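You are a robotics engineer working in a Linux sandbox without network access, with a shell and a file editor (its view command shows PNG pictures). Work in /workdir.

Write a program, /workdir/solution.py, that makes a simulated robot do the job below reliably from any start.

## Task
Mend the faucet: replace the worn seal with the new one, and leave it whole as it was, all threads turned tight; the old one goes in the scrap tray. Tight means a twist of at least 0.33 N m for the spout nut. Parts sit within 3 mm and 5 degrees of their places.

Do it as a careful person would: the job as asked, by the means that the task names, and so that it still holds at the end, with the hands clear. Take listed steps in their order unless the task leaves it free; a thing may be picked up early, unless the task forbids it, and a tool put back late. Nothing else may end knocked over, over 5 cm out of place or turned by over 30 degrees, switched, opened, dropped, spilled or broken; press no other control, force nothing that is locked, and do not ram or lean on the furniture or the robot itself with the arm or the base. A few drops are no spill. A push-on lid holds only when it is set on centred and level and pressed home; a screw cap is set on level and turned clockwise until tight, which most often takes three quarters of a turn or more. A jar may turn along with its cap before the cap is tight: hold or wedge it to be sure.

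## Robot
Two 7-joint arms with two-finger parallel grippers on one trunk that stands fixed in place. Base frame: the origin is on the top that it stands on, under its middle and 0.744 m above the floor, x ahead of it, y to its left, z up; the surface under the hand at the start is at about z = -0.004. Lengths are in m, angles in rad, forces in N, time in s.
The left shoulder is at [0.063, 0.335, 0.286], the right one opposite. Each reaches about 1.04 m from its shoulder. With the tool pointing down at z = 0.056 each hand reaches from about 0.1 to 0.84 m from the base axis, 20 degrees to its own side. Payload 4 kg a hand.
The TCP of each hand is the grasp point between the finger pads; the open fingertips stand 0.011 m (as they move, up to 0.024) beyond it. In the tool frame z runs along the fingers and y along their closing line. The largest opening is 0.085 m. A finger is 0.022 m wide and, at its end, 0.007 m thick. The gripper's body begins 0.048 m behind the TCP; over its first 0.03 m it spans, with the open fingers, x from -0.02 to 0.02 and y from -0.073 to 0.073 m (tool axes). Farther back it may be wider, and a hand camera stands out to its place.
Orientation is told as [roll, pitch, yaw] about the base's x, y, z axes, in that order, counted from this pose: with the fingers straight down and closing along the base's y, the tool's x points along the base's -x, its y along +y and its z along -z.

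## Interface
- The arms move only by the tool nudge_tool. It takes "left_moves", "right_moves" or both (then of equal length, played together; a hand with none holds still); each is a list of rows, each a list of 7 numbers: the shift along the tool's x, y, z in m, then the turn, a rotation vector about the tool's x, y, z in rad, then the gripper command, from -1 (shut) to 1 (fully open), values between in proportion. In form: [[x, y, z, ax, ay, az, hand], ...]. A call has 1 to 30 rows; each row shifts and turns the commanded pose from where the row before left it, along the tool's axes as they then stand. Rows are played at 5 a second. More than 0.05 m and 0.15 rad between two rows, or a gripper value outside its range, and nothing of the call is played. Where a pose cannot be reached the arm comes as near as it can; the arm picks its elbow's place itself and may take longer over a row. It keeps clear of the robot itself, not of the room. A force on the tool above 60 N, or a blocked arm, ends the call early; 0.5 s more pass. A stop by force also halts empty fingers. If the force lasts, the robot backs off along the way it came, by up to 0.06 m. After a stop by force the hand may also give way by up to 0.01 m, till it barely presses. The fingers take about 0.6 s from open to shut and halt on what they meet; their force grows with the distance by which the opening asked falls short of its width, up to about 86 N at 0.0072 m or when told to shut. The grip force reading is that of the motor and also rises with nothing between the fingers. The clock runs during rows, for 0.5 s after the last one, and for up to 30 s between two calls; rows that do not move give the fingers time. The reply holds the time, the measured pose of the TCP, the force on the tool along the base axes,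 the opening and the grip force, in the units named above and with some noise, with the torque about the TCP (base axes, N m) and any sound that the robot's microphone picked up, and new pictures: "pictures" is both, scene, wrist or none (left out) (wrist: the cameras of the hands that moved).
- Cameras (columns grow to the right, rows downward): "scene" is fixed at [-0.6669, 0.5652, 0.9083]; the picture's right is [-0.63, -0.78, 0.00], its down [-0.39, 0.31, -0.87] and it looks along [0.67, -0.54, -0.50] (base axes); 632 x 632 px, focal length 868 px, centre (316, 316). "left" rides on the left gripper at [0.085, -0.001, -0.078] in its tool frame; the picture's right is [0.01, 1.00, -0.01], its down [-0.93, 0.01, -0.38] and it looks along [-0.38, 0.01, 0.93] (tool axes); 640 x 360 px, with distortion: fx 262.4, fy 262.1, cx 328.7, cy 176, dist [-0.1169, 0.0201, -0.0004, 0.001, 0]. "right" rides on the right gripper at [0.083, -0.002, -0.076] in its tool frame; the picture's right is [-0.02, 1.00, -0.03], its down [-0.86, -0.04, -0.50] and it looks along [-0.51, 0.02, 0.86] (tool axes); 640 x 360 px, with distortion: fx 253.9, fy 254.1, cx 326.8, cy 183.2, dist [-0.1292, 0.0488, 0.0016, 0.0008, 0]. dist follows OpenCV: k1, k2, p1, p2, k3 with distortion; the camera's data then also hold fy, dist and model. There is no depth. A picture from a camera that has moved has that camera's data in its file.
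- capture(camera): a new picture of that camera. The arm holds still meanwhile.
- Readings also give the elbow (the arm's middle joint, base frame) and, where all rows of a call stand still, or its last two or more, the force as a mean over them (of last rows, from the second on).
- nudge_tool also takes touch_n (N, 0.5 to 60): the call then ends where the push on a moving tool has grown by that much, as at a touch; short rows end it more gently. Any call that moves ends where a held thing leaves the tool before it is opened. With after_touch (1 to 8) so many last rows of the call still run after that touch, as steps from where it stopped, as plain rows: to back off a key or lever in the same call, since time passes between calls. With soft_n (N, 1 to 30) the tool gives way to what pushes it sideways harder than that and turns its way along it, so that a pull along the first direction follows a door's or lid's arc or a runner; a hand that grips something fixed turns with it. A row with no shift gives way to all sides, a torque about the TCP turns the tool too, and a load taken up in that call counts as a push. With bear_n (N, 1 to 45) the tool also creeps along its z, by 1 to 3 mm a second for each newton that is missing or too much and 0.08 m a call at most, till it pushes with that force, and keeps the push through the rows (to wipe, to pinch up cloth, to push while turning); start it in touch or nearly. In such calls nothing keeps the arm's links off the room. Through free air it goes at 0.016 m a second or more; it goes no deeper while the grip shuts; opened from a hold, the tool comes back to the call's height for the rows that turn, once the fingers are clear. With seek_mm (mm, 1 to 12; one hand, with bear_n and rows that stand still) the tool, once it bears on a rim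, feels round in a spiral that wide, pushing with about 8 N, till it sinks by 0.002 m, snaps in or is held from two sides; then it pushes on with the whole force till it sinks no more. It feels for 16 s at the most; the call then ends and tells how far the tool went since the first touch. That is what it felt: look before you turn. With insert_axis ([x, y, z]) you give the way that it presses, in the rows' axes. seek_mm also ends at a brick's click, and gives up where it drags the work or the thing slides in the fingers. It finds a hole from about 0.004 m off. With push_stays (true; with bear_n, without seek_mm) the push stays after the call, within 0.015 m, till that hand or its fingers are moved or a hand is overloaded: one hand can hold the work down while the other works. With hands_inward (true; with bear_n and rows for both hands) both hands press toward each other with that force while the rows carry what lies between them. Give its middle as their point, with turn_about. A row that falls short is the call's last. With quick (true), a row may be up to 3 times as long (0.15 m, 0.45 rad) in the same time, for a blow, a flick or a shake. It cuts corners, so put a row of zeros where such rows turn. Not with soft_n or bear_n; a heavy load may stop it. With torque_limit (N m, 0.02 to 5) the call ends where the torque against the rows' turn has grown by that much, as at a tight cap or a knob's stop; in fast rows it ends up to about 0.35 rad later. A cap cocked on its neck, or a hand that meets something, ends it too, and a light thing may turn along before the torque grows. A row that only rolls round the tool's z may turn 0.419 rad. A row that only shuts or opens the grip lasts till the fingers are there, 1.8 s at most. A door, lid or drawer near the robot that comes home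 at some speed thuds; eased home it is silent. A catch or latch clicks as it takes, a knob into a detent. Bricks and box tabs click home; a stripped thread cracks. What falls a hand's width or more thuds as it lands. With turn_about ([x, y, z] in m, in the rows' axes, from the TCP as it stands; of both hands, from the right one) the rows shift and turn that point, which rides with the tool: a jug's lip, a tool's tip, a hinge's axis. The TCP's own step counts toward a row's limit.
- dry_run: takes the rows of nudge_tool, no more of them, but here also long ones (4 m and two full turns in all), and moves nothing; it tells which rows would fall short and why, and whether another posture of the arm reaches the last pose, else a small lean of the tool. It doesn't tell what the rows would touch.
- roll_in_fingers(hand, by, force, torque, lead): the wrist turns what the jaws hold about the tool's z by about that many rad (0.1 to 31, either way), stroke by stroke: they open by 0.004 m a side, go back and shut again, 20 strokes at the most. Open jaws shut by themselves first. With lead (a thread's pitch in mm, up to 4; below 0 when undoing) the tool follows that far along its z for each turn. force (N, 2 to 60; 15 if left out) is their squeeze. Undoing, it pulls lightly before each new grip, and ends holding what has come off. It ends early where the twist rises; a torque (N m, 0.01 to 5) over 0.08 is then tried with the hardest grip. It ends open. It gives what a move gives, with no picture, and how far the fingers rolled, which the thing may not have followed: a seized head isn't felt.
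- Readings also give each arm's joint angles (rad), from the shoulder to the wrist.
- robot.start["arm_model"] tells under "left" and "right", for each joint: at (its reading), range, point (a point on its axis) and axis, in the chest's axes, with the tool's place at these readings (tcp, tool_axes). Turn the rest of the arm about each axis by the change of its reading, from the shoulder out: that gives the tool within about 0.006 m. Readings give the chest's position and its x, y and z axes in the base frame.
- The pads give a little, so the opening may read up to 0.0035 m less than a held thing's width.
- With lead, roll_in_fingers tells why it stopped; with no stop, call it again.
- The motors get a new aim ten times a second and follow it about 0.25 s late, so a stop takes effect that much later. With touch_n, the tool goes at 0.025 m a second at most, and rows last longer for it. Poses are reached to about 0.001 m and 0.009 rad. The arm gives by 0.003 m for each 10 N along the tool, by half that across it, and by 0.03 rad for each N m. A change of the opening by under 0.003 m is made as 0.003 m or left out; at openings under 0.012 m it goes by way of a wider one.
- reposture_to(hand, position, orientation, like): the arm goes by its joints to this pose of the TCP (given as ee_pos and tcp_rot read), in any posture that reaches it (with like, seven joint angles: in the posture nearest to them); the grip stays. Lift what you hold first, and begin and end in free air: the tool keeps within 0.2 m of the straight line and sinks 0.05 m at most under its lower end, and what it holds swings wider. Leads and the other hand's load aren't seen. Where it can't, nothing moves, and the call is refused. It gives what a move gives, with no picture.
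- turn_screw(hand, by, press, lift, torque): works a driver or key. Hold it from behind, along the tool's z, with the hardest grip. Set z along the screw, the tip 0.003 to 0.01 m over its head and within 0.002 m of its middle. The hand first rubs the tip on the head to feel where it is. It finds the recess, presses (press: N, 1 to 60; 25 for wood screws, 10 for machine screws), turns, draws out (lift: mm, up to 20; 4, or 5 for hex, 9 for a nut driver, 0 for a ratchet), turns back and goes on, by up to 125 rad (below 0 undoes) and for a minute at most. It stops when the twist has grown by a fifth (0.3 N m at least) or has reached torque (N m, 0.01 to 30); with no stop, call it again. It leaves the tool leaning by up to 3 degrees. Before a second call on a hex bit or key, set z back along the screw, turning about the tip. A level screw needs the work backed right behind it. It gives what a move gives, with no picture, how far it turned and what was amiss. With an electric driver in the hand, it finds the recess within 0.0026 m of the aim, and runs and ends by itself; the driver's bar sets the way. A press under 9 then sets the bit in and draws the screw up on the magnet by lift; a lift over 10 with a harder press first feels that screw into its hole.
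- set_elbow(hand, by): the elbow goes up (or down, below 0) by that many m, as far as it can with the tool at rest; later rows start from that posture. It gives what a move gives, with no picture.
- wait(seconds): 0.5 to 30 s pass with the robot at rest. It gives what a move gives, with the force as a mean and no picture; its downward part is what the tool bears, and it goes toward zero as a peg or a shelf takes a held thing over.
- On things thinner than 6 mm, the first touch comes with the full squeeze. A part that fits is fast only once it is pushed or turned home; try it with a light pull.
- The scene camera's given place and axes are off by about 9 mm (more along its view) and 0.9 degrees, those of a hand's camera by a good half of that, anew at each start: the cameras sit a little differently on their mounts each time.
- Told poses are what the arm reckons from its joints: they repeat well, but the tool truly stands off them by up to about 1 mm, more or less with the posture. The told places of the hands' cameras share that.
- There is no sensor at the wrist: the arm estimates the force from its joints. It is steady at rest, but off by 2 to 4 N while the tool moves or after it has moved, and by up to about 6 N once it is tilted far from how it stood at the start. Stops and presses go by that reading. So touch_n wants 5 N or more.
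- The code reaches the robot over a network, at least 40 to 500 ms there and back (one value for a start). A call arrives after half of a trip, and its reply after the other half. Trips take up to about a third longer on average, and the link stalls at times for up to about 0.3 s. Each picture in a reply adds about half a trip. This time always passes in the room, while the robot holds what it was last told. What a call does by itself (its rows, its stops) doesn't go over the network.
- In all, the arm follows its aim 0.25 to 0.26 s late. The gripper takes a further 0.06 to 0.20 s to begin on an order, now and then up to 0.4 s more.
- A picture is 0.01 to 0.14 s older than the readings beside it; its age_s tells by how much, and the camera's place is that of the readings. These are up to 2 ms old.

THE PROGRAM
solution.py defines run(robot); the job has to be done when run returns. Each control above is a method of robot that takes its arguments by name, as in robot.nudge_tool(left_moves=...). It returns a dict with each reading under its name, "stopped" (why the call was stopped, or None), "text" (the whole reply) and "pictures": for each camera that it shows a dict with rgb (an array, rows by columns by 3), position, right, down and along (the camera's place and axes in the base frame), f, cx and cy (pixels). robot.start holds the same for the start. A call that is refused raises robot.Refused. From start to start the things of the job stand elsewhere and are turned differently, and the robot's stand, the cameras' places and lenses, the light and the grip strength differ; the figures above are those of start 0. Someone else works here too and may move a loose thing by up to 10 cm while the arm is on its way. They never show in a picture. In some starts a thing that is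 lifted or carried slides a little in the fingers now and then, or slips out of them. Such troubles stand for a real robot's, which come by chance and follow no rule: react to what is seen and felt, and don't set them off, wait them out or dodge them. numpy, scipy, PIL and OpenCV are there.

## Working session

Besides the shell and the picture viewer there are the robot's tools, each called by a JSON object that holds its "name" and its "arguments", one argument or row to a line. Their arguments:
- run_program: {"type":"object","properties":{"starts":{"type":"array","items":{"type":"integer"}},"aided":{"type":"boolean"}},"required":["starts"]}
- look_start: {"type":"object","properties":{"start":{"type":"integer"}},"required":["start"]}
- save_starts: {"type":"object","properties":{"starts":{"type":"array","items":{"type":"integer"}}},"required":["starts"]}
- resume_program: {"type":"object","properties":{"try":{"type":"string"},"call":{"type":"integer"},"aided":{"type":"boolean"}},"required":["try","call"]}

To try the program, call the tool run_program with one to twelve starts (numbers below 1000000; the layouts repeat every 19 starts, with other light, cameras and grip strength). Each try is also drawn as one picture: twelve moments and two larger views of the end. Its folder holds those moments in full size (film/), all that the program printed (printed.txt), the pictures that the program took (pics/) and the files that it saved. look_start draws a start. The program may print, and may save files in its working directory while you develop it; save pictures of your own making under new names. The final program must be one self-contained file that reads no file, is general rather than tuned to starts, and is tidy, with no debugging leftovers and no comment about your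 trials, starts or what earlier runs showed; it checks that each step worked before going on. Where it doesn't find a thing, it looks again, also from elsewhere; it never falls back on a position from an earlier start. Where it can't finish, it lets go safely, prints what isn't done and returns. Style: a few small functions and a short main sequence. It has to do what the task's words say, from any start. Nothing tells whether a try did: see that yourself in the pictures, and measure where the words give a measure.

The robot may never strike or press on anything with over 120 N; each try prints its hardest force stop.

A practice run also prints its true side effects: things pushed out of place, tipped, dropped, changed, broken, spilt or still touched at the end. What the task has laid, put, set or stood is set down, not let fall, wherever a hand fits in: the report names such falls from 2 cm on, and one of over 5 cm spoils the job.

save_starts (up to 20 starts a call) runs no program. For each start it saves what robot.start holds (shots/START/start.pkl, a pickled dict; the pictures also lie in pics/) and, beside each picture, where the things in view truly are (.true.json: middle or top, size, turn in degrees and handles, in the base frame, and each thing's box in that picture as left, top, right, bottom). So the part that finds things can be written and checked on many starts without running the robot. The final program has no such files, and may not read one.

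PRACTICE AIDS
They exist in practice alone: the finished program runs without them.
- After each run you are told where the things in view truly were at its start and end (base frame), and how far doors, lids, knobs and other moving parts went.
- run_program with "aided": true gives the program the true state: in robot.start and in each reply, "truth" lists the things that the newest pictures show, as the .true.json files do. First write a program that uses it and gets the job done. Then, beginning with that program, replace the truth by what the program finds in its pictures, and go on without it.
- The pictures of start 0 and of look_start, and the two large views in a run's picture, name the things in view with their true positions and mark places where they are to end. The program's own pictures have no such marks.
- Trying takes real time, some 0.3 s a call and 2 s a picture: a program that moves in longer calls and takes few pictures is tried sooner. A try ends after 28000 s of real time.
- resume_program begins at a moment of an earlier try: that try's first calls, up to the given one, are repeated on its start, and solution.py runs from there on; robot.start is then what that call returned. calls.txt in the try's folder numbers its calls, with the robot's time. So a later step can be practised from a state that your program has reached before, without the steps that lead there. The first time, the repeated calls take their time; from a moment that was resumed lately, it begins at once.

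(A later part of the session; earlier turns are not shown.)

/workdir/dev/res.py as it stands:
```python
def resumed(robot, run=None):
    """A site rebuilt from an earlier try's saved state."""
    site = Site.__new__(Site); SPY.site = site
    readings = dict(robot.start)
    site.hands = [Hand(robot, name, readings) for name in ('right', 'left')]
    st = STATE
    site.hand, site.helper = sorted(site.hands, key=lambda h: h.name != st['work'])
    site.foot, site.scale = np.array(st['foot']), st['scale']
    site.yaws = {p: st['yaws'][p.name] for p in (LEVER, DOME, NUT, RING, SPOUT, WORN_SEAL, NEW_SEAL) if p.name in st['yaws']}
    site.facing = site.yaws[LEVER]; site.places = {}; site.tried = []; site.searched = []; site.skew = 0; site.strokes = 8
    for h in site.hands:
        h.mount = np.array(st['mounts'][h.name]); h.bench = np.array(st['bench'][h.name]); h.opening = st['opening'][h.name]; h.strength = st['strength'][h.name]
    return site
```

{"name": "run_program", "arguments": {
  "starts": [1012,1013,1014,1015,1016,1017,1018,1019,1020,1021,1022,1023]
}}

```text
start 1012: the program ran to its end; ended at 1077 s after 450 calls; force stops 0; side effects: none; picture: runs/050_start1012/film.png
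truly, at the start (base frame, m): new seal middle [0.063, -0.13, -0.004], turned -92.0 degrees; spout middle [0.324, 0.176, 0.098], turned 85.0 degrees; slip ring middle [0.319, 0.107, 0.12], turned -79.0 degrees; spout nut middle [0.319, 0.106, 0.132], turned 52.0 degrees; trim dome middle [0.319, 0.106, 0.147], turned -80.0 degrees; faucet lever middle [0.35, 0.112, 0.177], turned -80.0 degrees; worn seal middle [0.319, 0.106, 0.058], turned -80.0 degrees; scrap tray top [0.356, -0.032, -0.005], turned 12.0 degrees; scrap tray middle [0.356, -0.032, 0.004], turned 12.0 degrees; leaflet middle [0.573, 0.051, 0.124], turned -79.0 degrees
truly, at the end (base frame, m): new seal middle [0.318, 0.106, 0.058], turned 78.0 degrees; spout middle [0.325, 0.175, 0.099], turned 85.0 degrees; slip ring middle [0.318, 0.105, 0.119], turned -84.0 degrees; spout nut middle [0.319, 0.106, 0.13], turned 7.0 degrees; trim dome middle [0.319, 0.106, 0.147], turned -80.0 degrees; faucet lever middle [0.35, 0.112, 0.177], turned -79.0 degrees; worn seal middle [0.356, -0.032, 0.0], turned 11.0 degrees; scrap tray top [0.356, -0.032, -0.005], turned 12.0 degrees; box of waffle mix middle [0.469, 0.441, 0.087], turned -123.0 degrees

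start 1013: the program ran to its end; ended at 1032 s after 442 calls; force stops 0; side effects: none; picture: runs/050_start1013/film.png
truly, at the start (base frame, m): new seal middle [0.2, -0.573, -0.003], turned -34.0 degrees; spout middle [0.323, -0.047, 0.104], turned 67.0 degrees; slip ring middle [0.294, -0.114, 0.128], turned -98.0 degrees; spout nut middle [0.294, -0.115, 0.14], turned -43.0 degrees; trim dome middle [0.294, -0.115, 0.156], turned -98.0 degrees; faucet lever middle [0.327, -0.12, 0.188], turned -98.0 degrees; worn seal middle [0.294, -0.115, 0.062], turned -98.0 degrees; scrap tray top [0.156, -0.144, -0.004], turned -105.0 degrees; leaflet middle [0.526, -0.219, 0.129], turned -90.0 degrees; cream cleanser middle [0.272, -0.312, 0.1], turned -154.0 degrees; joist hanger middle [0.576, 0.211, 0.042], turned 156.0 degrees
truly, at the end (base frame, m): new seal middle [0.294, -0.115, 0.062], turned 45.0 degrees; spout middle [0.324, -0.049, 0.106], turned 65.0 degrees; slip ring middle [0.293, -0.116, 0.127], turned -103.0 degrees; spout nut middle [0.294, -0.115, 0.138], turned -119.0 degrees; trim dome middle [0.294, -0.115, 0.156], turned -98.0 degrees; faucet lever middle [0.327, -0.12, 0.188], turned -98.0 degrees; worn seal middle [0.158, -0.146, 0.001], turned -52.0 degrees; scrap tray top [0.156, -0.144, -0.004], turned -105.0 degrees; cream cleanser middle [0.272, -0.312, 0.1], turned -154.0 degrees

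start 1014: the program ran to its end; ended at 1089 s after 487 calls; force stops 0; side effects: none; picture: runs/050_start1014/film.png
truly, at the start (base frame, m): new seal middle [0.093, 0.008, 0.003], turned -12.0 degrees; spout middle [0.387, 0.062, 0.109], turned 60.0 degrees; slip ring middle [0.352, -0.001, 0.132], turned -105.0 degrees; spout nut middle [0.351, -0.001, 0.144], turned 15.0 degrees; trim dome middle [0.351, -0.001, 0.16], turned -105.0 degrees; faucet lever middle [0.383, -0.01, 0.191], turned -105.0 degrees; worn seal middle [0.351, -0.001, 0.067], turned -105.0 degrees; scrap tray top [0.184, -0.038, 0.003], turned 85.0 degrees; leaflet middle [0.552, -0.168, 0.137], turned -114.0 degrees
truly, at the end (base frame, m): new seal middle [0.351, -0.002, 0.067], turned -3.0 degrees; spout middle [0.387, 0.061, 0.11], turned 60.0 degrees; slip ring middle [0.35, -0.001, 0.131], turned -115.0 degrees; spout nut middle [0.351, -0.001, 0.142], turned 156.0 degrees; trim dome middle [0.351, -0.001, 0.159], turned -105.0 degrees; faucet lever middle [0.383, -0.009, 0.191], turned -103.0 degrees; worn seal middle [0.182, -0.04, 0.007], turned -167.0 degrees; scrap tray top [0.184, -0.038, 0.003], turned 85.0 degrees; white diamond tile middle [0.328, 0.526, 0.004], turned -61.0 degrees; white diamond tile middle [0.415, 0.452, 0.004], turned -101.0 degrees

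start 1015: the program ran to its end; ended at 995 s after 427 calls; force stops 0; side effects: none; picture: runs/050_start1015/film.png
truly, at the start (base frame, m): new seal middle [0.284, -0.299, -0.003], turned -140.0 degrees; spout middle [0.343, 0.127, 0.103], turned 89.0 degrees; slip ring middle [0.341, 0.055, 0.125], turned -76.0 degrees; spout nut middle [0.341, 0.054, 0.136], turned 128.0 degrees; trim dome middle [0.341, 0.054, 0.153], turned -76.0 degrees; faucet lever middle [0.373, 0.062, 0.184], turned -76.0 degrees; worn seal middle [0.341, 0.054, 0.061], turned -76.0 degrees; scrap tray top [0.474, -0.117, -0.004], turned -82.0 degrees; leaflet middle [0.635, -0.023, 0.12], turned -78.0 degrees
truly, at the end (base frame, m): new seal middle [0.342, 0.055, 0.061], turned -172.0 degrees; spout middle [0.343, 0.126, 0.103], turned 89.0 degrees; slip ring middle [0.341, 0.054, 0.124], turned -76.0 degrees; spout nut middle [0.341, 0.054, 0.135], turned -174.0 degrees; trim dome middle [0.341, 0.054, 0.153], turned -76.0 degrees; faucet lever middle [0.373, 0.063, 0.184], turned -76.0 degrees; worn seal middle [0.475, -0.119, 0.001], turned 153.0 degrees; scrap tray top [0.474, -0.117, -0.004], turned -82.0 degrees

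start 1016: the program ran to its end; ended at 1131 s after 436 calls; force stops 0; side effects: none; picture: runs/050_start1016/film.png
truly, at the start (base frame, m): new seal middle [0.073, -0.154, 0.003], turned 67.0 degrees; spout middle [0.295, 0.218, 0.106], turned 74.0 degrees; slip ring middle [0.275, 0.15, 0.127], turned -91.0 degrees; spout nut middle [0.275, 0.15, 0.139], turned 76.0 degrees; trim dome middle [0.275, 0.15, 0.155], turned -91.0 degrees; faucet lever middle [0.307, 0.149, 0.185], turned -91.0 degrees; worn seal middle [0.275, 0.15, 0.065], turned -91.0 degrees; scrap tray top [0.297, 0.021, 0.002], turned -2.0 degrees; leaflet middle [0.533, 0.074, 0.134], turned -90.0 degrees; book winter cooking middle [0.414, 0.434, 0.098], turned -4.0 degrees; jar of oregano middle [0.42, -0.237, 0.046], turned -41.0 degrees; scrap tray middle [0.297, 0.021, 0.011], turned -2.0 degrees
truly, at the end (base frame, m): new seal middle [0.275, 0.15, 0.065], turned -131.0 degrees; spout middle [0.294, 0.217, 0.107], turned 74.0 degrees; slip ring middle [0.274, 0.149, 0.127], turned -124.0 degrees; spout nut middle [0.275, 0.15, 0.138], turned -117.0 degrees; trim dome middle [0.275, 0.15, 0.155], turned -92.0 degrees; faucet lever middle [0.307, 0.149, 0.185], turned -92.0 degrees; worn seal middle [0.297, 0.026, 0.007], turned -3.0 degrees; scrap tray top [0.297, 0.021, 0.002], turned -2.0 degrees; book winter cooking middle [0.414, 0.434, 0.098], turned -4.0 degrees; laundry detergent middle [0.572, -0.323, 0.141], turned -68.0 degrees

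start 1017: the program ran to its end; ended at 784 s after 286 calls; force stops 0; side effects: none; picture: runs/050_start1017/film.png
truly, at the start (base frame, m): new seal middle [0.227, -0.056, 0.003], turned 86.0 degrees; spout middle [0.594, -0.11, 0.106], turned -25.0 degrees; slip ring middle [0.53, -0.081, 0.126], turned 170.0 degrees; spout nut middle [0.53, -0.081, 0.137], turned 170.0 degrees; trim dome middle [0.53, -0.081, 0.154], turned 170.0 degrees; faucet lever middle [0.525, -0.112, 0.184], turned 170.0 degrees; worn seal middle [0.53, -0.081, 0.065], turned 170.0 degrees; scrap tray top [0.376, 0.137, 0.002], turned -23.0 degrees; leaflet middle [0.47, -0.308, 0.131], turned 169.0 degrees; scrap tray middle [0.376, 0.137, 0.01], turned -23.0 degrees
truly, at the end (base frame, m): new seal middle [0.53, -0.081, 0.065], turned 138.0 degrees; spout middle [0.377, 0.283, 0.027], turned 170.0 degrees; slip ring middle [0.63, 0.19, 0.003], turned -110.0 degrees; spout nut middle [0.69, 0.1, 0.005], turned -91.0 degrees; trim dome middle [0.229, 0.11, 0.007], turned 71.0 degrees; faucet lever middle [0.554, 0.11, 0.008], turned 40.0 degrees; worn seal middle [0.374, 0.143, 0.007], turned 18.0 degrees; scrap tray top [0.376, 0.137, 0.002], turned -23.0 degrees; leaflet middle [0.47, -0.308, 0.131], turned 169.0 degrees
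The faucet is not mended: the spout does not go onto the column. Parts that are off it: faucet lever, trim dome, spout nut, slip ring, worn seal, spout.

start 1018: the program ran to its end; ended at 1064 s after 437 calls; force stops 0; side effects: none; picture: runs/050_start1018/film.png
truly, at the start (base frame, m): new seal middle [0.063, -0.19, -0.004], turned -7.0 degrees; spout middle [0.381, 0.225, 0.1], turned 72.0 degrees; slip ring middle [0.359, 0.158, 0.12], turned -93.0 degrees; spout nut middle [0.359, 0.158, 0.131], turned -93.0 degrees; trim dome middle [0.359, 0.158, 0.148], turned -93.0 degrees; faucet lever middle [0.391, 0.157, 0.178], turned -93.0 degrees; worn seal middle [0.359, 0.158, 0.058], turned -93.0 degrees; scrap tray top [0.429, -0.049, -0.004], turned -93.0 degrees
truly, at the end (base frame, m): new seal middle [0.359, 0.158, 0.058], turned 131.0 degrees; spout middle [0.381, 0.225, 0.1], turned 71.0 degrees; slip ring middle [0.359, 0.158, 0.12], turned -93.0 degrees; spout nut middle [0.359, 0.158, 0.131], turned 64.0 degrees; trim dome middle [0.359, 0.158, 0.148], turned -93.0 degrees; faucet lever middle [0.391, 0.155, 0.178], turned -96.0 degrees; worn seal middle [0.43, -0.049, 0.001], turned -114.0 degrees; scrap tray top [0.429, -0.049, -0.004], turned -93.0 degrees; jar of oregano middle [0.415, -0.337, 0.04], turned -11.0 degrees

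start 1019: the program ran to its end; ended at 1068 s after 430 calls; force stops 0; side effects: none; picture: runs/050_start1019/film.png
truly, at the start (base frame, m): new seal middle [0.231, -0.209, -0.003], turned -138.0 degrees; spout middle [0.282, 0.295, 0.107], turned 89.0 degrees; slip ring middle [0.28, 0.221, 0.128], turned -76.0 degrees; spout nut middle [0.28, 0.221, 0.139], turned -76.0 degrees; trim dome middle [0.28, 0.221, 0.157], turned -76.0 degrees; faucet lever middle [0.313, 0.229, 0.189], turned -76.0 degrees; worn seal middle [0.28, 0.221, 0.062], turned -76.0 degrees; scrap tray top [0.418, 0.056, -0.004], turned -85.0 degrees; leaflet middle [0.613, 0.068, 0.125], turned -74.0 degrees; tall mug middle [0.426, -0.259, 0.062], turned 131.0 degrees; scrap tray middle [0.418, 0.056, 0.005], turned -85.0 degrees
truly, at the end (base frame, m): new seal middle [0.279, 0.221, 0.062], turned 83.0 degrees; spout middle [0.282, 0.295, 0.107], turned 88.0 degrees; slip ring middle [0.279, 0.22, 0.128], turned -75.0 degrees; spout nut middle [0.28, 0.221, 0.139], turned 55.0 degrees; trim dome middle [0.28, 0.221, 0.157], turned -76.0 degrees; faucet lever middle [0.313, 0.228, 0.189], turned -78.0 degrees; worn seal middle [0.42, 0.056, 0.001], turned 179.0 degrees; scrap tray top [0.418, 0.056, -0.004], turned -85.0 degrees

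start 1020: the program ran to its end; ended at 1112 s after 441 calls; force stops 0; side effects: none; picture: runs/050_start1020/film.png
truly, at the start (base frame, m): new seal middle [0.139, -0.003, 0.001], turned -52.0 degrees; spout middle [0.343, 0.178, 0.105], turned 61.0 degrees; slip ring middle [0.308, 0.116, 0.126], turned -104.0 degrees; spout nut middle [0.308, 0.117, 0.137], turned -104.0 degrees; trim dome middle [0.308, 0.117, 0.154], turned -104.0 degrees; faucet lever middle [0.339, 0.108, 0.184], turned -104.0 degrees; worn seal middle [0.308, 0.117, 0.063], turned -104.0 degrees; scrap tray top [0.325, -0.131, 0.001], turned -108.0 degrees; leaflet middle [0.48, -0.188, 0.132], turned -105.0 degrees; scrap tray middle [0.325, -0.131, 0.01], turned -108.0 degrees; box of waffle mix middle [0.588, 0.265, 0.092], turned -124.0 degrees
truly, at the end (base frame, m): new seal middle [0.308, 0.117, 0.063], turned 145.0 degrees; spout middle [0.343, 0.177, 0.105], turned 59.0 degrees; slip ring middle [0.308, 0.116, 0.126], turned -106.0 degrees; spout nut middle [0.308, 0.117, 0.137], turned -10.0 degrees; trim dome middle [0.308, 0.117, 0.154], turned -105.0 degrees; faucet lever middle [0.339, 0.108, 0.184], turned -105.0 degrees; worn seal middle [0.33, -0.13, 0.006], turned -122.0 degrees; scrap tray top [0.325, -0.131, 0.001], turned -108.0 degrees; yellow triangle tile middle [0.35, 0.477, 0.003], turned 93.0 degrees

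start 1021: the program ran to its end; ended at 982 s after 410 calls; force stops 0; side effects: none; picture: runs/050_start1021/film.png
truly, at the start (base frame, m): new seal middle [0.34, -0.105, 0.002], turned 166.0 degrees; spout middle [0.311, 0.21, 0.111], turned 70.0 degrees; slip ring middle [0.285, 0.14, 0.132], turned -95.0 degrees; spout nut middle [0.285, 0.14, 0.144], turned -95.0 degrees; trim dome middle [0.285, 0.14, 0.162], turned -95.0 degrees; faucet lever middle [0.318, 0.137, 0.193], turned -95.0 degrees; worn seal middle [0.285, 0.14, 0.067], turned -95.0 degrees; scrap tray top [0.12, 0.103, 0.001], turned -17.0 degrees; leaflet middle [0.535, -0.113, 0.122], turned -91.0 degrees; jar of oregano middle [0.482, 0.174, 0.045], turned 133.0 degrees; book orchard letters middle [0.623, 0.293, 0.107], turned 144.0 degrees
truly, at the end (base frame, m): new seal middle [0.285, 0.14, 0.067], turned -66.0 degrees; spout middle [0.31, 0.21, 0.111], turned 70.0 degrees; slip ring middle [0.284, 0.139, 0.132], turned -95.0 degrees; spout nut middle [0.285, 0.14, 0.144], turned -84.0 degrees; trim dome middle [0.285, 0.14, 0.162], turned -96.0 degrees; faucet lever middle [0.318, 0.136, 0.193], turned -96.0 degrees; worn seal middle [0.118, 0.11, 0.006], turned -73.0 degrees; scrap tray top [0.12, 0.103, 0.001], turned -17.0 degrees

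start 1022: the program ran to its end; ended at 1180 s after 487 calls; force stops 0; side effects: none; picture: runs/050_start1022/film.png
truly, at the start (base frame, m): new seal middle [0.185, -0.253, 0.002], turned 132.0 degrees; spout middle [0.325, -0.075, 0.11], turned 75.0 degrees; slip ring middle [0.307, -0.147, 0.131], turned -90.0 degrees; spout nut middle [0.307, -0.147, 0.143], turned -90.0 degrees; trim dome middle [0.307, -0.147, 0.161], turned -90.0 degrees; faucet lever middle [0.34, -0.147, 0.192], turned -90.0 degrees; worn seal middle [0.307, -0.147, 0.066], turned -90.0 degrees; scrap tray top [0.375, -0.365, 0.001], turned -82.0 degrees; can of peach halves middle [0.353, -0.576, 0.052], turned -53.0 degrees; leaflet middle [0.579, -0.256, 0.12], turned -92.0 degrees; scrap tray middle [0.375, -0.365, 0.009], turned -82.0 degrees
truly, at the end (base frame, m): new seal middle [0.307, -0.147, 0.066], turned -45.0 degrees; spout middle [0.327, -0.076, 0.11], turned 73.0 degrees; slip ring middle [0.306, -0.148, 0.131], turned -91.0 degrees; spout nut middle [0.307, -0.147, 0.143], turned 120.0 degrees; trim dome middle [0.307, -0.147, 0.161], turned -14.0 degrees; faucet lever middle [0.34, -0.146, 0.192], turned -88.0 degrees; worn seal middle [0.373, -0.369, 0.006], turned -143.0 degrees; scrap tray top [0.375, -0.365, 0.001], turned -82.0 degrees; can of peach halves middle [0.353, -0.576, 0.052], turned -53.0 degrees

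start 1023: the program ran to its end; ended at 1083 s after 447 calls; force stops 0; side effects: none; picture: runs/050_start1023/film.png
truly, at the start (base frame, m): new seal middle [0.683, 0.169, 0.005], turned 17.0 degrees; spout middle [0.588, -0.082, 0.112], turned -19.0 degrees; slip ring middle [0.519, -0.058, 0.133], turned 176.0 degrees; spout nut middle [0.519, -0.058, 0.144], turned 176.0 degrees; trim dome middle [0.519, -0.058, 0.161], turned 176.0 degrees; faucet lever middle [0.517, -0.092, 0.193], turned 176.0 degrees; worn seal middle [0.519, -0.058, 0.068], turned 176.0 degrees; scrap tray top [0.301, -0.136, 0.004], turned 173.0 degrees; laundry detergent middle [0.368, 0.079, 0.143], turned -55.0 degrees; leaflet middle [0.403, -0.334, 0.125], turned 173.0 degrees; scrap tray middle [0.301, -0.136, 0.013], turned 173.0 degrees
truly, at the end (base frame, m): new seal middle [0.52, -0.059, 0.068], turned -46.0 degrees; spout middle [0.589, -0.08, 0.112], turned -18.0 degrees; slip ring middle [0.519, -0.058, 0.133], turned 177.0 degrees; spout nut middle [0.519, -0.058, 0.144], turned 34.0 degrees; trim dome middle [0.519, -0.058, 0.161], turned 176.0 degrees; faucet lever middle [0.517, -0.092, 0.193], turned 176.0 degrees; worn seal middle [0.298, -0.142, 0.009], turned -170.0 degrees; scrap tray top [0.301, -0.136, 0.004], turned 173.0 degrees; leaflet middle [0.403, -0.334, 0.125], turned 173.0 degrees
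```

```bash
cd /workdir; ls runs/050_start1017 runs/050_start1017/pics | tail -50; sed -n 228,290p runs/050_start1017/calls.txt | cut -c1-260
```

```text
054_right.json
054_right.png
056_right.json
056_right.png
062_left.json
062_left.png
064_left.json
064_left.png
068_left.json
068_left.png
070_left.json
070_left.png
249_left.json
249_left.png
254_left.json
254_left.png
259_left.json
259_left.png
282_right.json
282_right.png
285_right.json
285_right.png
287_right.json
287_right.png
290_right.json
290_right.png
292_right.json
292_right.png
294_right.json
294_right.png
296_right.json
296_right.png
299_right.json
299_right.png
301_right.json
301_right.png
303_right.json
303_right.png
305_right.json
305_right.png
309_right.json
309_right.png
311_right.json
311_right.png
313_right.json
313_right.png
315_right.json
315_right.png
318_right.json
318_right.png
228 652.3 s nudge_tool
229 653.9 s nudge_tool
230 655.6 s nudge_tool
231 661.9 s nudge_tool
232 663.7 s nudge_tool
233 665.0 s nudge_tool
234 666.7 s nudge_tool
235 668.4 s nudge_tool
236 669.5 s nudge_tool
237 672.0 s nudge_tool
238 677.6 s nudge_tool
239 684.5 s nudge_tool
240 687.0 s nudge_tool
241 687.3 s capture
242 689.5 s nudge_tool
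243 689.9 s capture
244 692.1 s nudge_tool
245 692.4 s capture
246 694.7 s nudge_tool
247 699.9 s nudge_tool
248 700.3 s capture
249 703.3 s nudge_tool
250 703.6 s capture
251 705.8 s nudge_tool
252 706.2 s capture
253 708.4 s nudge_tool
254 708.8 s capture
255 711.0 s nudge_tool
256 716.2 s nudge_tool
257 716.5 s capture
258 719.5 s nudge_tool
259 719.9 s capture
260 722.2 s nudge_tool
261 722.5 s capture
262 724.8 s nudge_tool
263 725.1 s capture
264 727.4 s nudge_tool
265 732.5 s nudge_tool
266 732.8 s capture
267 735.9 s nudge_tool
268 736.3 s capture
269 738.5 s nudge_tool
270 738.8 s capture
271 741.1 s nudge_tool
272 741.4 s capture
273 743.7 s nudge_tool
274 748.9 s nudge_tool
275 749.4 s capture
276 752.4 s nudge_tool
277 760.7 s nudge_tool
278 762.5 s nudge_tool
279 765.6 s nudge_tool
280 767.2 s nudge_tool
281 769.1 s nudge_tool
282 770.8 s nudge_tool
283 777.8 s nudge_tool
284 779.9 s nudge_tool
285 781.7 s nudge_tool
286 784.2 s nudge_tool
```

View /workdir/runs/050_start1017/film.png

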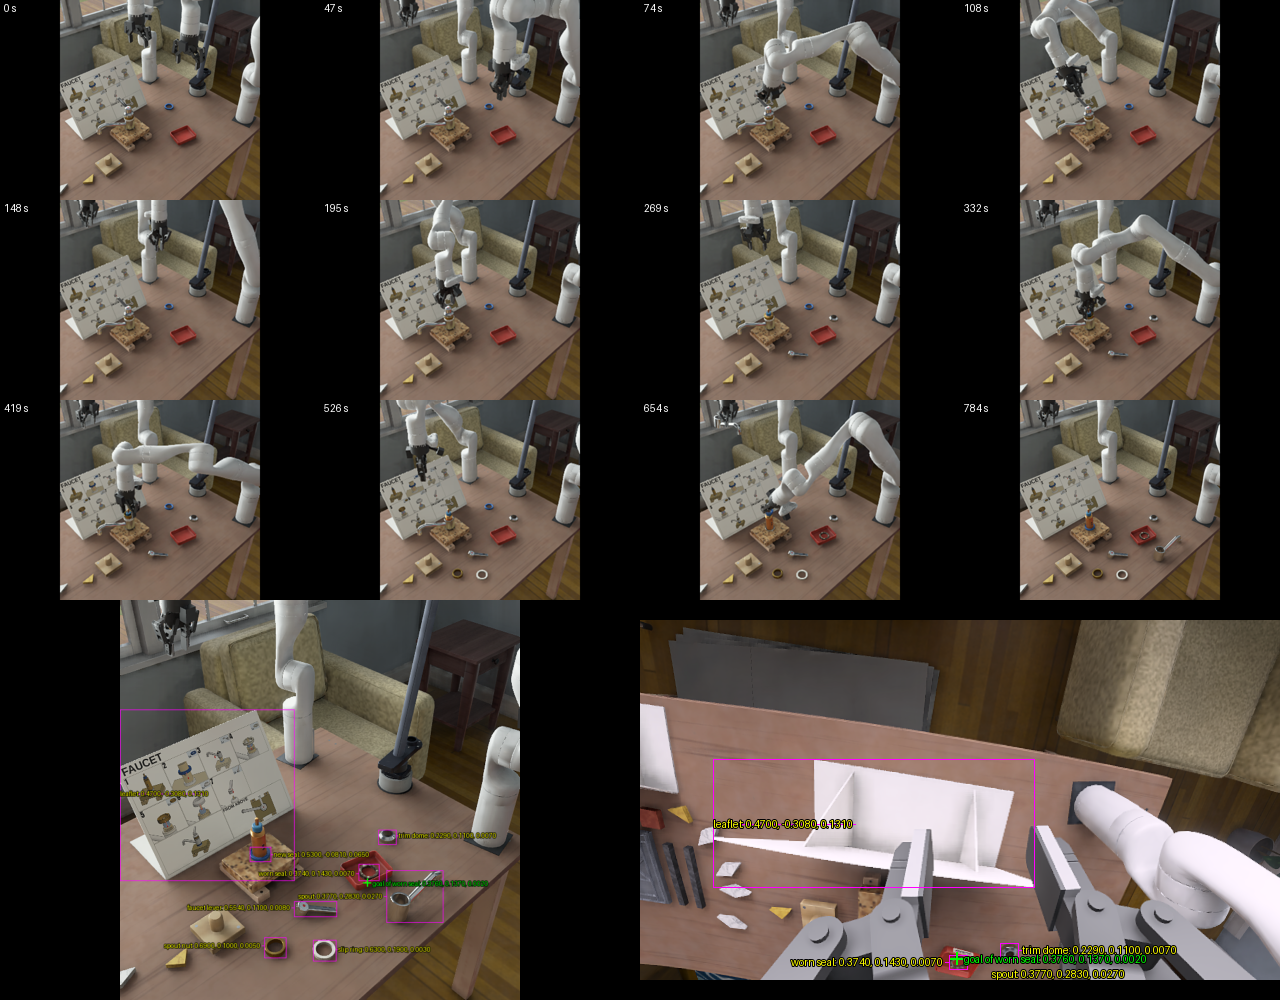

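```bash
cd /workdir && python3 - <<'P'
from PIL import Image
import glob
fs=sorted(glob.glob('runs/050_start1017/pics/*_right.png'))[-16:]
ims=[Image.open(f) for f in fs[:8]]
W,H=ims[0].size
m=Image.new('RGB',(W*2,H*4))
for i,im in enumerate(ims): m.paste(im,((i//4)*W,(i%4)*H))
m.save('/tmp/m.png'); print(fs)
P
cat dev/state.py; cat dev/build.sh; cat src/dbg.py; ls dev
```

```text
['runs/050_start1017/pics/282_right.png', 'runs/050_start1017/pics/285_right.png', 'runs/050_start1017/pics/287_right.png', 'runs/050_start1017/pics/290_right.png', 'runs/050_start1017/pics/292_right.png', 'runs/050_start1017/pics/294_right.png', 'runs/050_start1017/pics/296_right.png', 'runs/050_start1017/pics/299_right.png', 'runs/050_start1017/pics/301_right.png', 'runs/050_start1017/pics/303_right.png', 'runs/050_start1017/pics/305_right.png', 'runs/050_start1017/pics/309_right.png', 'runs/050_start1017/pics/311_right.png', 'runs/050_start1017/pics/313_right.png', 'runs/050_start1017/pics/315_right.png', 'runs/050_start1017/pics/318_right.png']
# state.py RUNDIR CALL -> dev/st.py
import pickle, sys, numpy as np
D = pickle.load(open(f'/workdir/runs/{sys.argv[1]}/calls.pkl', 'rb')); st = D['state']
def plain(x): return {k: plain(v) for k, v in x.items()} if isinstance(x, dict) else np.array(x).tolist()
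st['opening'] = {}; st['strength'] = {}
for c in D['calls']:
    if c['n'] <= int(sys.argv[2]) and c['name'] == 'nudge_tool':
        st['opening'][c['hand']] = (c['kw'][c['hand'] + '_moves'][-1][6] + 1) * 0.0425
        st['strength'].setdefault(c['hand'], c['reply'][c['hand'] + '_finger_force'])
open('/workdir/dev/st.py', 'w').write(f'STATE = {plain(st)!r}\n' + open('/workdir/dev/res.py').read())
#!/bin/bash
# usage: dev/build.sh [extra files]  -> solution.py with the logging wrapper
cd /workdir && cat src/p*.py dev/dbg.py "$@" > solution.py && python3 -m py_compile solution.py && wc -l solution.py
belief.py
build.sh
cheat.py
dbg.py
ds.py
e1.py
e10.py
e11.py
e12.py
e13.py
e14.py
e15.py
e16.py
e17.py
e18.py
e19.py
e2.py
e20.py
e21.py
e22.py
e23.py
e3.py
e4.py
e5.py
e6.py
e7.py
e8.py
e9.py
ed.py
events.py
final.sh
lg.sh
lh.sh
lib0.py
mont.py
pr.sh
res.py
s1.py
st.py
state.py
t1.py
t10.py
t11.py
t12.py
t13.py
t14.py
t15.py
t16.py
t17.py
t18.py
t19.py
t2.py
t20.py
t21.py
t22.py
t23.py
t24.py
t25.py
t26.py
t27.py
t28.py
t29.py
t3.py
t30.py
t31.py
t32.py
t33.py
t34.py
t35.py
t4.py
t5.py
t6.py
t7.py
t8.py
t9.py
tight.py
vw.pycat: src/dbg.py: No such file or directory
```

View /tmp/m.png

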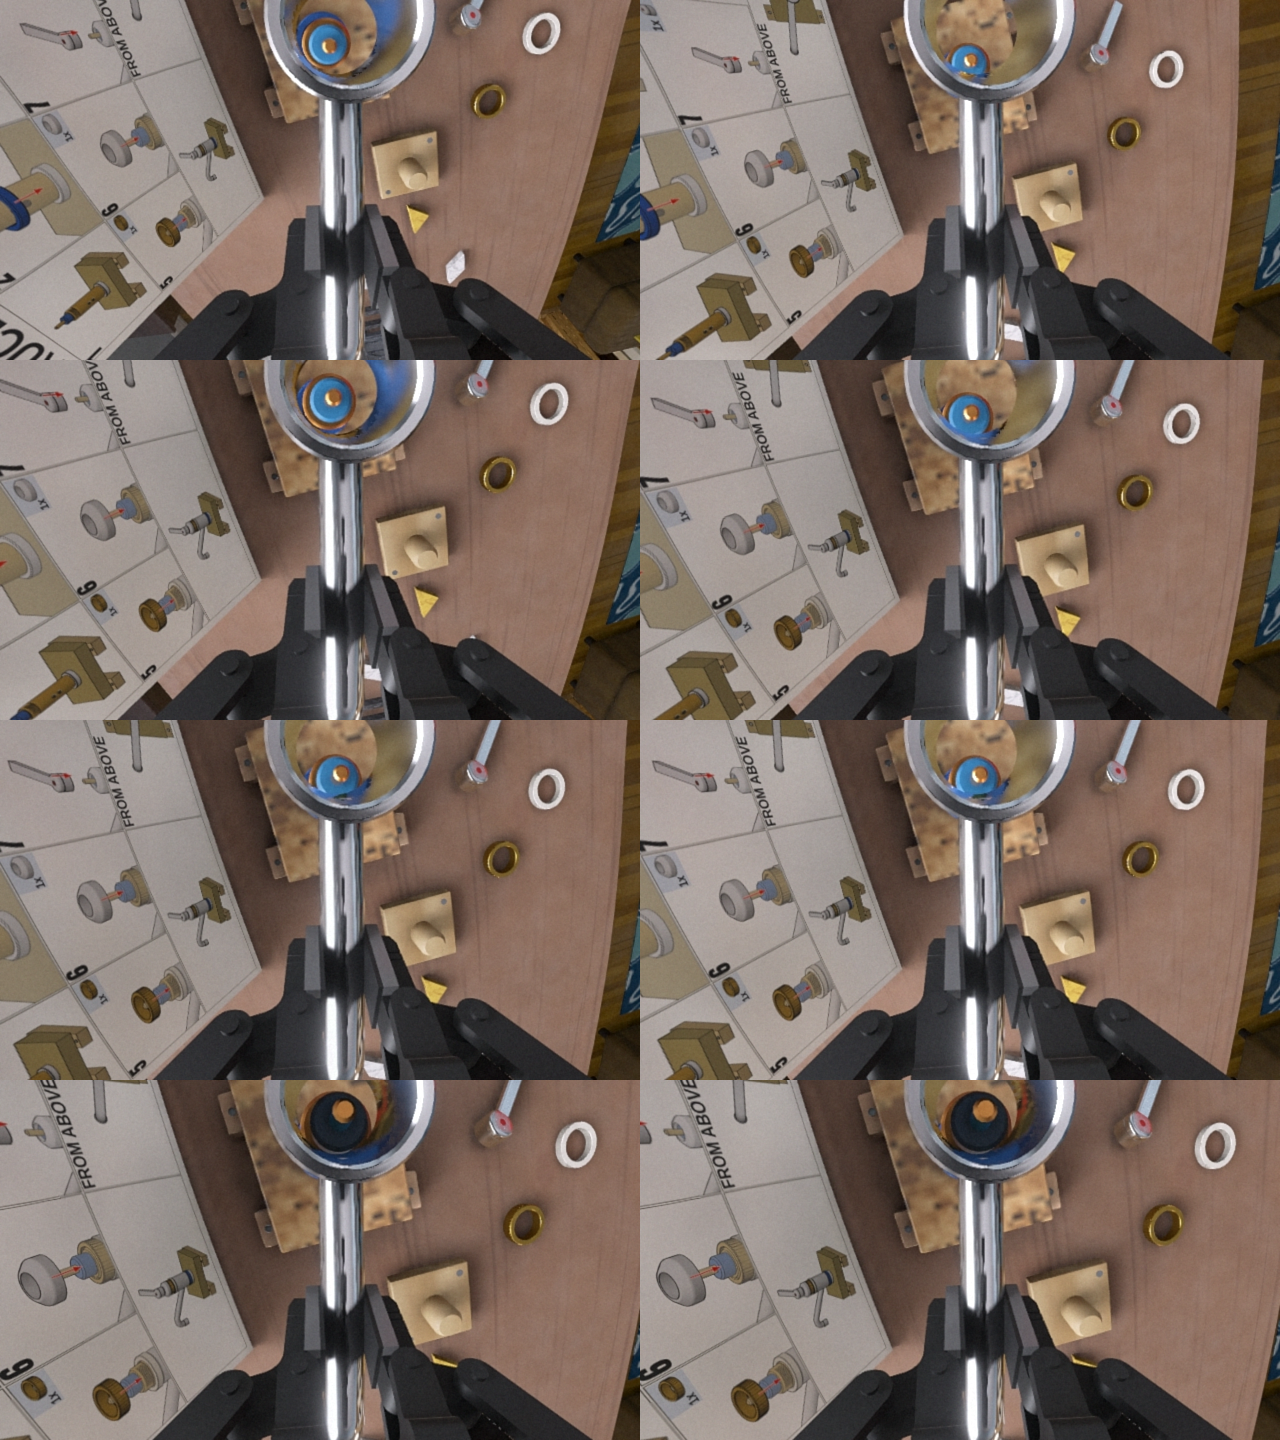

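```bash
cd /workdir && cat dev/dbg.py; cat dev/res.py; cat dev/e23.py; ls -t dev/t*.py | head -4; cat dev/t35.py dev/t34.py; dev/build.sh
```

```text
# ================= development wrapper =================
import pickle, inspect, traceback, time
np.set_printoptions(precision=3, suppress=True, linewidth=200)
def f1(v, k=1, n=1): return '[' + ' '.join(f'{x*k:.{n}f}' for x in v) + ']'
class Spy:
    def __init__(s, robot):
        s.robot, s.start, s.Refused = robot, robot.start, robot.Refused
        s.out = open('log.txt', 'w'); s.n = 0; s.T = {}; s.pics = []; s.calls = []; s.last = robot.start; s.site = None
        s.truth(robot.start); s.T0 = dict(s.T)
        for h in 'right', 'left':
            if h in (robot.start.get('pictures') or {}): s.keep(h, robot.start, 'start')
    def log(s, *a): print(*a, file=s.out, flush=True)
    def pose(s, h): return np.array(s.last[h + '_ee_pos']), attitude(*np.array(s.last[h + '_tcp_rot'])[::-1])
    def keep(s, h, r, tag):
        s.pics.append(dict(tag=tag, n=s.n, hand=h, pic=r['pictures'][h], pose=s.pose(h), gap=s.last[h + '_finger_gap'], truth=list(s.T.values())))
    def truth(s, r):
        for t in r.get('truth') or []:
            if 'centre' not in t or 'tile' in t['name']: continue
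            o = s.T.get(t['name']); s.T[t['name']] = t
            c = np.array(t['centre'])
            if o is None or np.abs(c - o['centre']).max() > 0.0003 or t.get('tilt') != o.get('tilt') or t.get('yaw') != o.get('yaw'):
                h = min(('left', 'right'), key=lambda h: np.linalg.norm(s.pose(h)[0] - c)); p, R = s.pose(h)
                s.log('        *', t['name'], f1(c, 1e3, 0), 'yaw', t.get('yaw'), 'tilt', t.get('tilt'), *(('in', h[0], f1(R.T @ (c - p), 1e3)) if np.linalg.norm(c - p) < 0.07 else ()))
    def __getattr__(s, name):
        def call(**kw):
            fr = inspect.currentframe().f_back; names = []; part = ''
            while fr and fr.f_code.co_name not in ('run', 'mend'):
                names.append(fr.f_code.co_name)
                if hasattr(fr.f_locals.get('part'), 'name'): part = part or fr.f_locals['part'].name.replace('worn seal', 'worn').split()[-1]
                fr = fr.f_back
            tag = '/'.join(n for n in names[::-1] if n not in ('play', 'fly', '<lambda>', 'move', 'take', 'experiment')) + (':' + part if part else '')
            s.n += 1
            try: r = getattr(s.robot, name)(**kw)
            except Exception as e:
                s.log(s.n, tag, 'EXC', repr(e)); raise
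            if name == 'capture':
                s.log(s.n, tag, 'pic', len(s.pics)); s.truth(r); s.keep(kw['camera'], r, tag) if kw['camera'] != 'scene' else 0; return r
            if name == 'dry_run': return r
            s.last = r
            h = kw.get('hand') or ('left' if 'left_moves' in kw else 'right')
            H = [x for x in s.site.hands if x.name == h][0]; p, R = s.pose(h)
            opts = {k: v for k, v in kw.items() if not k.endswith('_moves') and name == 'nudge_tool'}
            ex = {k: v for k, v in r.items() if not k.startswith(('left_', 'right_', 'chest', 'stopped', 'left joints', 'right joints')) and k not in ('t', 'text', 'pictures', 'truth', 'arm_model')}
            s.calls.append(dict(n=s.n, tag=tag, name=name, hand=h, kw=kw, reply={k: v for k, v in r.items() if k != 'pictures'}, belief=(H.p, H.R)))
            s.log(s.n, f"t={r['t']} {tag} {h[0]} p={f1(p,1e3)} a={f1(angles(R),1/DEG,0)} e={f1(p-H.p,1e3)} er={f1(Rotation.from_matrix(R@H.R.T).as_rotvec(),1e3,0)} F={f1(r[h+'_force'],1,0)} Tz={r[h+'_ft_torque'][2]:.2f} g={r[h+'_finger_gap']*1e3:.1f}/{H.opening*1e3:.1f} ff={r[h+'_finger_force']:.1f}",
                  'q=' + f1(r[h + '_joint angles']) if 'travel' in tag else '', ('STOP ' + r['stopped'][:150]) if r['stopped'] else '', ex or '')
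            s.truth(r)
            return r
        return call
    def verdict(s):
        T, T0 = s.T, s.T0
        if not T0: return
        out = []
        for n in 'faucet lever', 'trim dome', 'spout nut', 'slip ring', 'spout', 'new seal':
            o = T0.get('worn seal' if n == 'new seal' else n)
            if o is None or n not in T: continue
            d = np.array(T[n]['centre']) - o['centre']
            out.append(f"{n.split()[-1]} {np.linalg.norm(d)*1e3:.0f}" + (f"/{(T[n]['yaw']-o['yaw']+90)%180-90:.0f}d" if n in ('faucet lever', 'spout') else ''))
        print(f"t={s.last['t']}", *out)
_init = Site.__init__
def _spied(self, robot):
    SPY.site = self; _init(self, robot)
Site.__init__ = _spied
_roomiest = Site.roomiest
def _logged(self, hand, poses, *a, **k):
    p, R = _roomiest(self, hand, poses, *a, **k)
    SPY.log('   roomiest', f1(p, 1e3, 0), f1(angles(R), 1 / DEG, 0), 'margin %.3f ease %.2f' % (self.margin(hand, p, R, *a), hand.ease(p, R)))
    return p, R
Site.roomiest = _logged
_recover = recover
def recover(site, part):
    import sys
    print(f'[{SPY.n}] astray {part.name}:', str(sys.exc_info()[1])[:60]); SPY.log('   ASTRAY', part.name, sys.exc_info()[1])
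    _recover(site, part)
_sight = sight
def sight(site, view, part):
    r = _sight(site, view, part); p, yaws = site.places[part.name]; t = SPY.T.get(part.name)
    c = p + (0.039 if part is LEVER else 0.0797 if part is SPOUT else 0) * site.scale * heading(yaws[0])
    SPY.log('   sighted', r, part.name, f1(p, 1e3), f'{yaws[0]/DEG:.1f}', *(('err', f1((c - t['centre'])[:2], 1e3)) if t else ()))
    return r
_search = search
def search(site, part):
    r = _search(site, part); t = SPY.T.get(part.name)
    SPY.log('   searched', part.name, f1(r, 1e3, 0), *(('true', f1(t['centre'], 1e3, 0)) if t else ()))
    return r
_fp = fallen_pose
def fallen_pose(site, views, part, *a):
    r = score, place, yaw, lie = _fp(site, views, part, *a); t = SPY.T.get(part.name); o, M = lying(part, lie)
    c = place + attitude(yaw) @ DOWN @ (o + M @ ((0.034, 0, 0.0205) if part is LEVER else (0.0735, 0, 0.0395))) * site.scale
    msg = 'fallen', f'{score:.2f}', f1(place, 1e3, 0), f'{yaw/DEG:.0f}', lie[2], *(('err', f1(c - t['centre'], 1e3, 0), t['tilt']) if t else ())
    SPY.log('  ', *msg); print(*msg[:2], *msg[4:])
    return r
_run = run
def run(robot):
    global SPY
    SPY = Spy(robot)
    try: (globals().get('experiment') or _run)(SPY)
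    except Exception: print(traceback.format_exc()[-900:])
    SPY.verdict()
    site = SPY.site
    state = dict(foot=site.foot, scale=site.scale, yaws={k.name: v for k, v in site.yaws.items()}, mounts={h.name: h.mount for h in site.hands}, bench={h.name: getattr(h, 'bench', None) for h in site.hands}, work=site.hand.name)
    SPY.log('state', state)
    pickle.dump(SPY.pics, open('views.pkl', 'wb')); pickle.dump(dict(calls=SPY.calls, state=state, T0=SPY.T0), open('calls.pkl', 'wb'))
_rm = ring_middle
def ring_middle(view, near, *a):
    c = _rm(view, near, *a); site = SPY.site; t = SPY.T.get('spout'); ex = ()
    if t:
        s = site.scale; out = heading(t['yaw'] * DEG); out = out * np.sign(out @ heading(site.yaws[SPOUT])); th = t['tilt'] * DEG
        ax = np.cos(th) * UP + np.sin(th) * out; o = np.cos(th) * out - np.sin(th) * UP
        tb = np.array(t['centre']) - s * 0.0735 * o - s * (0.1135 - 0.074) * ax
        ex = 'true', f1(tb + (s * 0.056 * ax if len(a) > 2 else 0) - site.foot, 1e3), t['tilt']
    SPY.log('   ring', 'top' if len(a) > 2 else 'bot', f1(c - site.foot, 1e3), 'moved', f1(c - near, 1e3), *ex)
    return c
def resumed(robot, run=None):
    """A site rebuilt from an earlier try's saved state."""
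    site = Site.__new__(Site); SPY.site = site
    readings = dict(robot.start)
    site.hands = [Hand(robot, name, readings) for name in ('right', 'left')]
    st = STATE
    site.hand, site.helper = sorted(site.hands, key=lambda h: h.name != st['work'])
    site.foot, site.scale = np.array(st['foot']), st['scale']
    site.yaws = {p: st['yaws'][p.name] for p in (LEVER, DOME, NUT, RING, SPOUT, WORN_SEAL, NEW_SEAL) if p.name in st['yaws']}
    site.facing = site.yaws[LEVER]; site.places = {}; site.tried = []; site.searched = []; site.skew = 0; site.strokes = 8
    for h in site.hands:
        h.mount = np.array(st['mounts'][h.name]); h.bench = np.array(st['bench'][h.name]); h.opening = st['opening'][h.name]; h.strength = st['strength'][h.name]
    return site
def experiment(robot):
    site = resumed(robot); hand = site.hands[0]; part = LEVER; out = heading(site.facing)
    for name, o, z, pitch, roll in ('rod', 0.065, 0.046, 0, 0), ('rock', 0, 0.0265, 0, 0), ('side', 0, 0.0265, 0, 0), ('roll', 0.04, 0.04, 0, 1), ('roll', 0.04, 0.04, 20, 1):
        c = site.on_axis(part.seat + z - 0.013) + o * out
        R = min((attitude(site.facing, pitch * DEG, r * roll * DEG) for r in (33, -33)), key=lambda R: apart(c - WRIST * R[:, 2], hand.shoulder))
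        p = c - 0.013 * R[:, 2]
        hand.travel(at_height(p, 0.28), R, 0.28)
        straddle(site, hand, part, p, 0.035); g = hand.jaws(0); hand.heard = ''; log = []
        def go(poses):
            s = hand.play(poses); log.append(f"{(hand.measured()[0] - p)[2]*1e3:.0f}{f1(hand.read('force'),1,0)}" + (s or '')[:30]); return s or hand.heard
        if name == 'rock':
            go(hand.straight(p + 0.016 * UP, 0.004)) or any(go([(hand.p, turned(R, np.array([a, 0, 0])))]) for a in (0.06, -0.06, 0.08, -0.06))
        elif name == 'side':
            go(hand.straight(p + 0.016 * UP, 0.004)) or any(go(hand.straight(p + 0.016 * UP + a * R[:, 1], 0.005)) for a in (0.006, 0.012, -0.006, -0.012))
        else:
            any(go(hand.straight(p + a * UP, 0.004)) for a in (0.008, 0.014, 0.018, 0.022, 0.026, 0.03))
        t = SPY.T['faucet lever']
        print(name, pitch, g, hand.heard, *log, t['centre'], t['tilt'])
        if hand.heard:
            hand.travel(at_height(p, hand.p[2]), R, None); hand.sink(p[2]); let_go(site, hand, part, 0.045, 0.035)
            top = site.on_axis(part.seat + part.height) + fingertip(hand.jaws(0.009)) * UP
            hand.travel(top + 0.02 * UP, attitude(site.facing), None); hand.heard = ''
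            hand.sink(top[2] - 0.035, 46, 0.0015, 1); print('  ', hand.heard)
        else:
            hand.play([(at_height(p, hand.measured()[0][2]), R)]); hand.jaws(0.065)
        hand.line(at_height(hand.p, 0.28))
dev/t33.py
dev/t35.py
dev/t34.py
dev/t32.py
exec(open('/workdir/dev/ds.py').read())
from scipy import fft
D=pickle.load(open('/tmp/hub.pkl','rb')); step=0.0004
RAD=[19.3,20.1,21.1,22.7,24.8,27.3]
for d in D:
    h=fake('left'); h.mount=d['mount']; v=View(h,d['pic']); S=[]
    sp=level_grid(0,0.03,step)@[1,1j,0]
    K=[]
    for q in RAD:
        b=np.exp(-((np.abs(sp)-q*1e-3*d['s'])/0.001)**2); K.append(fft.fft2((b/b.sum()*np.exp(-2j*np.angle(sp))).astype(np.complex64),(240,240)))
    for r in np.arange(-0.016,0.0161,0.002):
        rgb=v.sample(level_grid(d['top']+r*UP,0.044,step))
        ax,ay=np.gradient(blur(np.log(rgb+20),0.0005/step),step,axis=(0,1)); e=np.nan_to_num(((ax+1j*ay)**2).sum(-1)); e/=np.abs(e)**0.75+1
        S.append(fft.ifft2(fft.fft2(e.astype(np.complex64),(240,240))*np.array(K)).real[:,185-35:185+36,185-35:185+36].clip(0)/25)
    d['S']=np.array(S,np.float16); del d['pic']
pickle.dump(D,open('/tmp/hubS.pkl','wb'))
exec(open('/workdir/dev/ds.py').read())
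D=pickle.load(open('/tmp/hub.pkl','rb')); DS=pickle.load(open('/tmp/hubS.pkl','rb'))
z,x,y=np.meshgrid(np.arange(-14,15),np.arange(-50,51)*.3,np.arange(-50,51)*.3,indexing='ij')
good=(np.hypot(x,y)<2.5)&(abs(z)<=3); rr=np.arange(12,32,0.25); P=[]
for d,e in zip(D,DS):
    S=e['S'][:,[0,2]].astype(np.float32).prod(1)*good; k=np.unravel_index(S.argmax(),S.shape)
    d['fit']=c=d['top']+np.array([x[k],y[k],z[k]])/1e3
    h=fake('left'); h.mount=d['mount']; v=View(h,d['pic'])
    dirs=np.array([heading(a) for a in np.arange(0,360,2)*DEG+bearing(d['out'])])
    im=np.log(v.sample(c+d['s']*rr[:,None,None]*1e-3*dirs)+20)
    P.append(np.linalg.norm(np.gradient(im,axis=0),axis=-1)**0.5)
pickle.dump(D,open('/tmp/hub.pkl','wb'))
M=np.nanmean(P,0); p=np.nanmean(M,1)
print(' '.join(f'{a:g}:{b*100:.0f}' for a,b in zip(rr[::2],p[::2])))
1502 solution.py
```

{"name": "run_program", "arguments": {
  "starts": [1017],
  "aided": true
}}

```text
start 1017: the program ran to its end; ended at 1332 s after 491 calls; force stops 0; side effects: none; picture: runs/051_start1017/film.png
truly, at the start (base frame, m): new seal middle [0.227, -0.056, 0.003], turned 86.0 degrees; spout middle [0.594, -0.11, 0.106], turned -25.0 degrees; slip ring middle [0.53, -0.081, 0.126], turned 170.0 degrees; spout nut middle [0.53, -0.081, 0.137], turned 170.0 degrees; trim dome middle [0.53, -0.081, 0.154], turned 170.0 degrees; faucet lever middle [0.525, -0.112, 0.184], turned 170.0 degrees; worn seal middle [0.53, -0.081, 0.065], turned 170.0 degrees; scrap tray top [0.376, 0.137, 0.002], turned -23.0 degrees; leaflet middle [0.47, -0.308, 0.131], turned 169.0 degrees; scrap tray middle [0.376, 0.137, 0.01], turned -23.0 degrees
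truly, at the end (base frame, m): new seal middle [0.531, -0.081, 0.065], turned 147.0 degrees; spout middle [0.595, -0.109, 0.106], turned -24.0 degrees; slip ring middle [0.53, -0.08, 0.126], turned 172.0 degrees; spout nut middle [0.53, -0.081, 0.137], turned 18.0 degrees; trim dome middle [0.53, -0.081, 0.154], turned 165.0 degrees; faucet lever middle [0.525, -0.112, 0.184], turned 170.0 degrees; worn seal middle [0.375, 0.141, 0.007], turned 18.0 degrees; scrap tray top [0.376, 0.137, 0.002], turned -23.0 degrees; leaflet middle [0.47, -0.308, 0.131], turned 169.0 degrees
[419] astray faucet lever: stopped in row 3 (right hand): the held thing left the tool;
fallen 0.40 0 err [-1 4 -1] 27
t=1332.0 lever 0/0d dome 0 nut 0 ring 1 spout 1/1d seal 1
```

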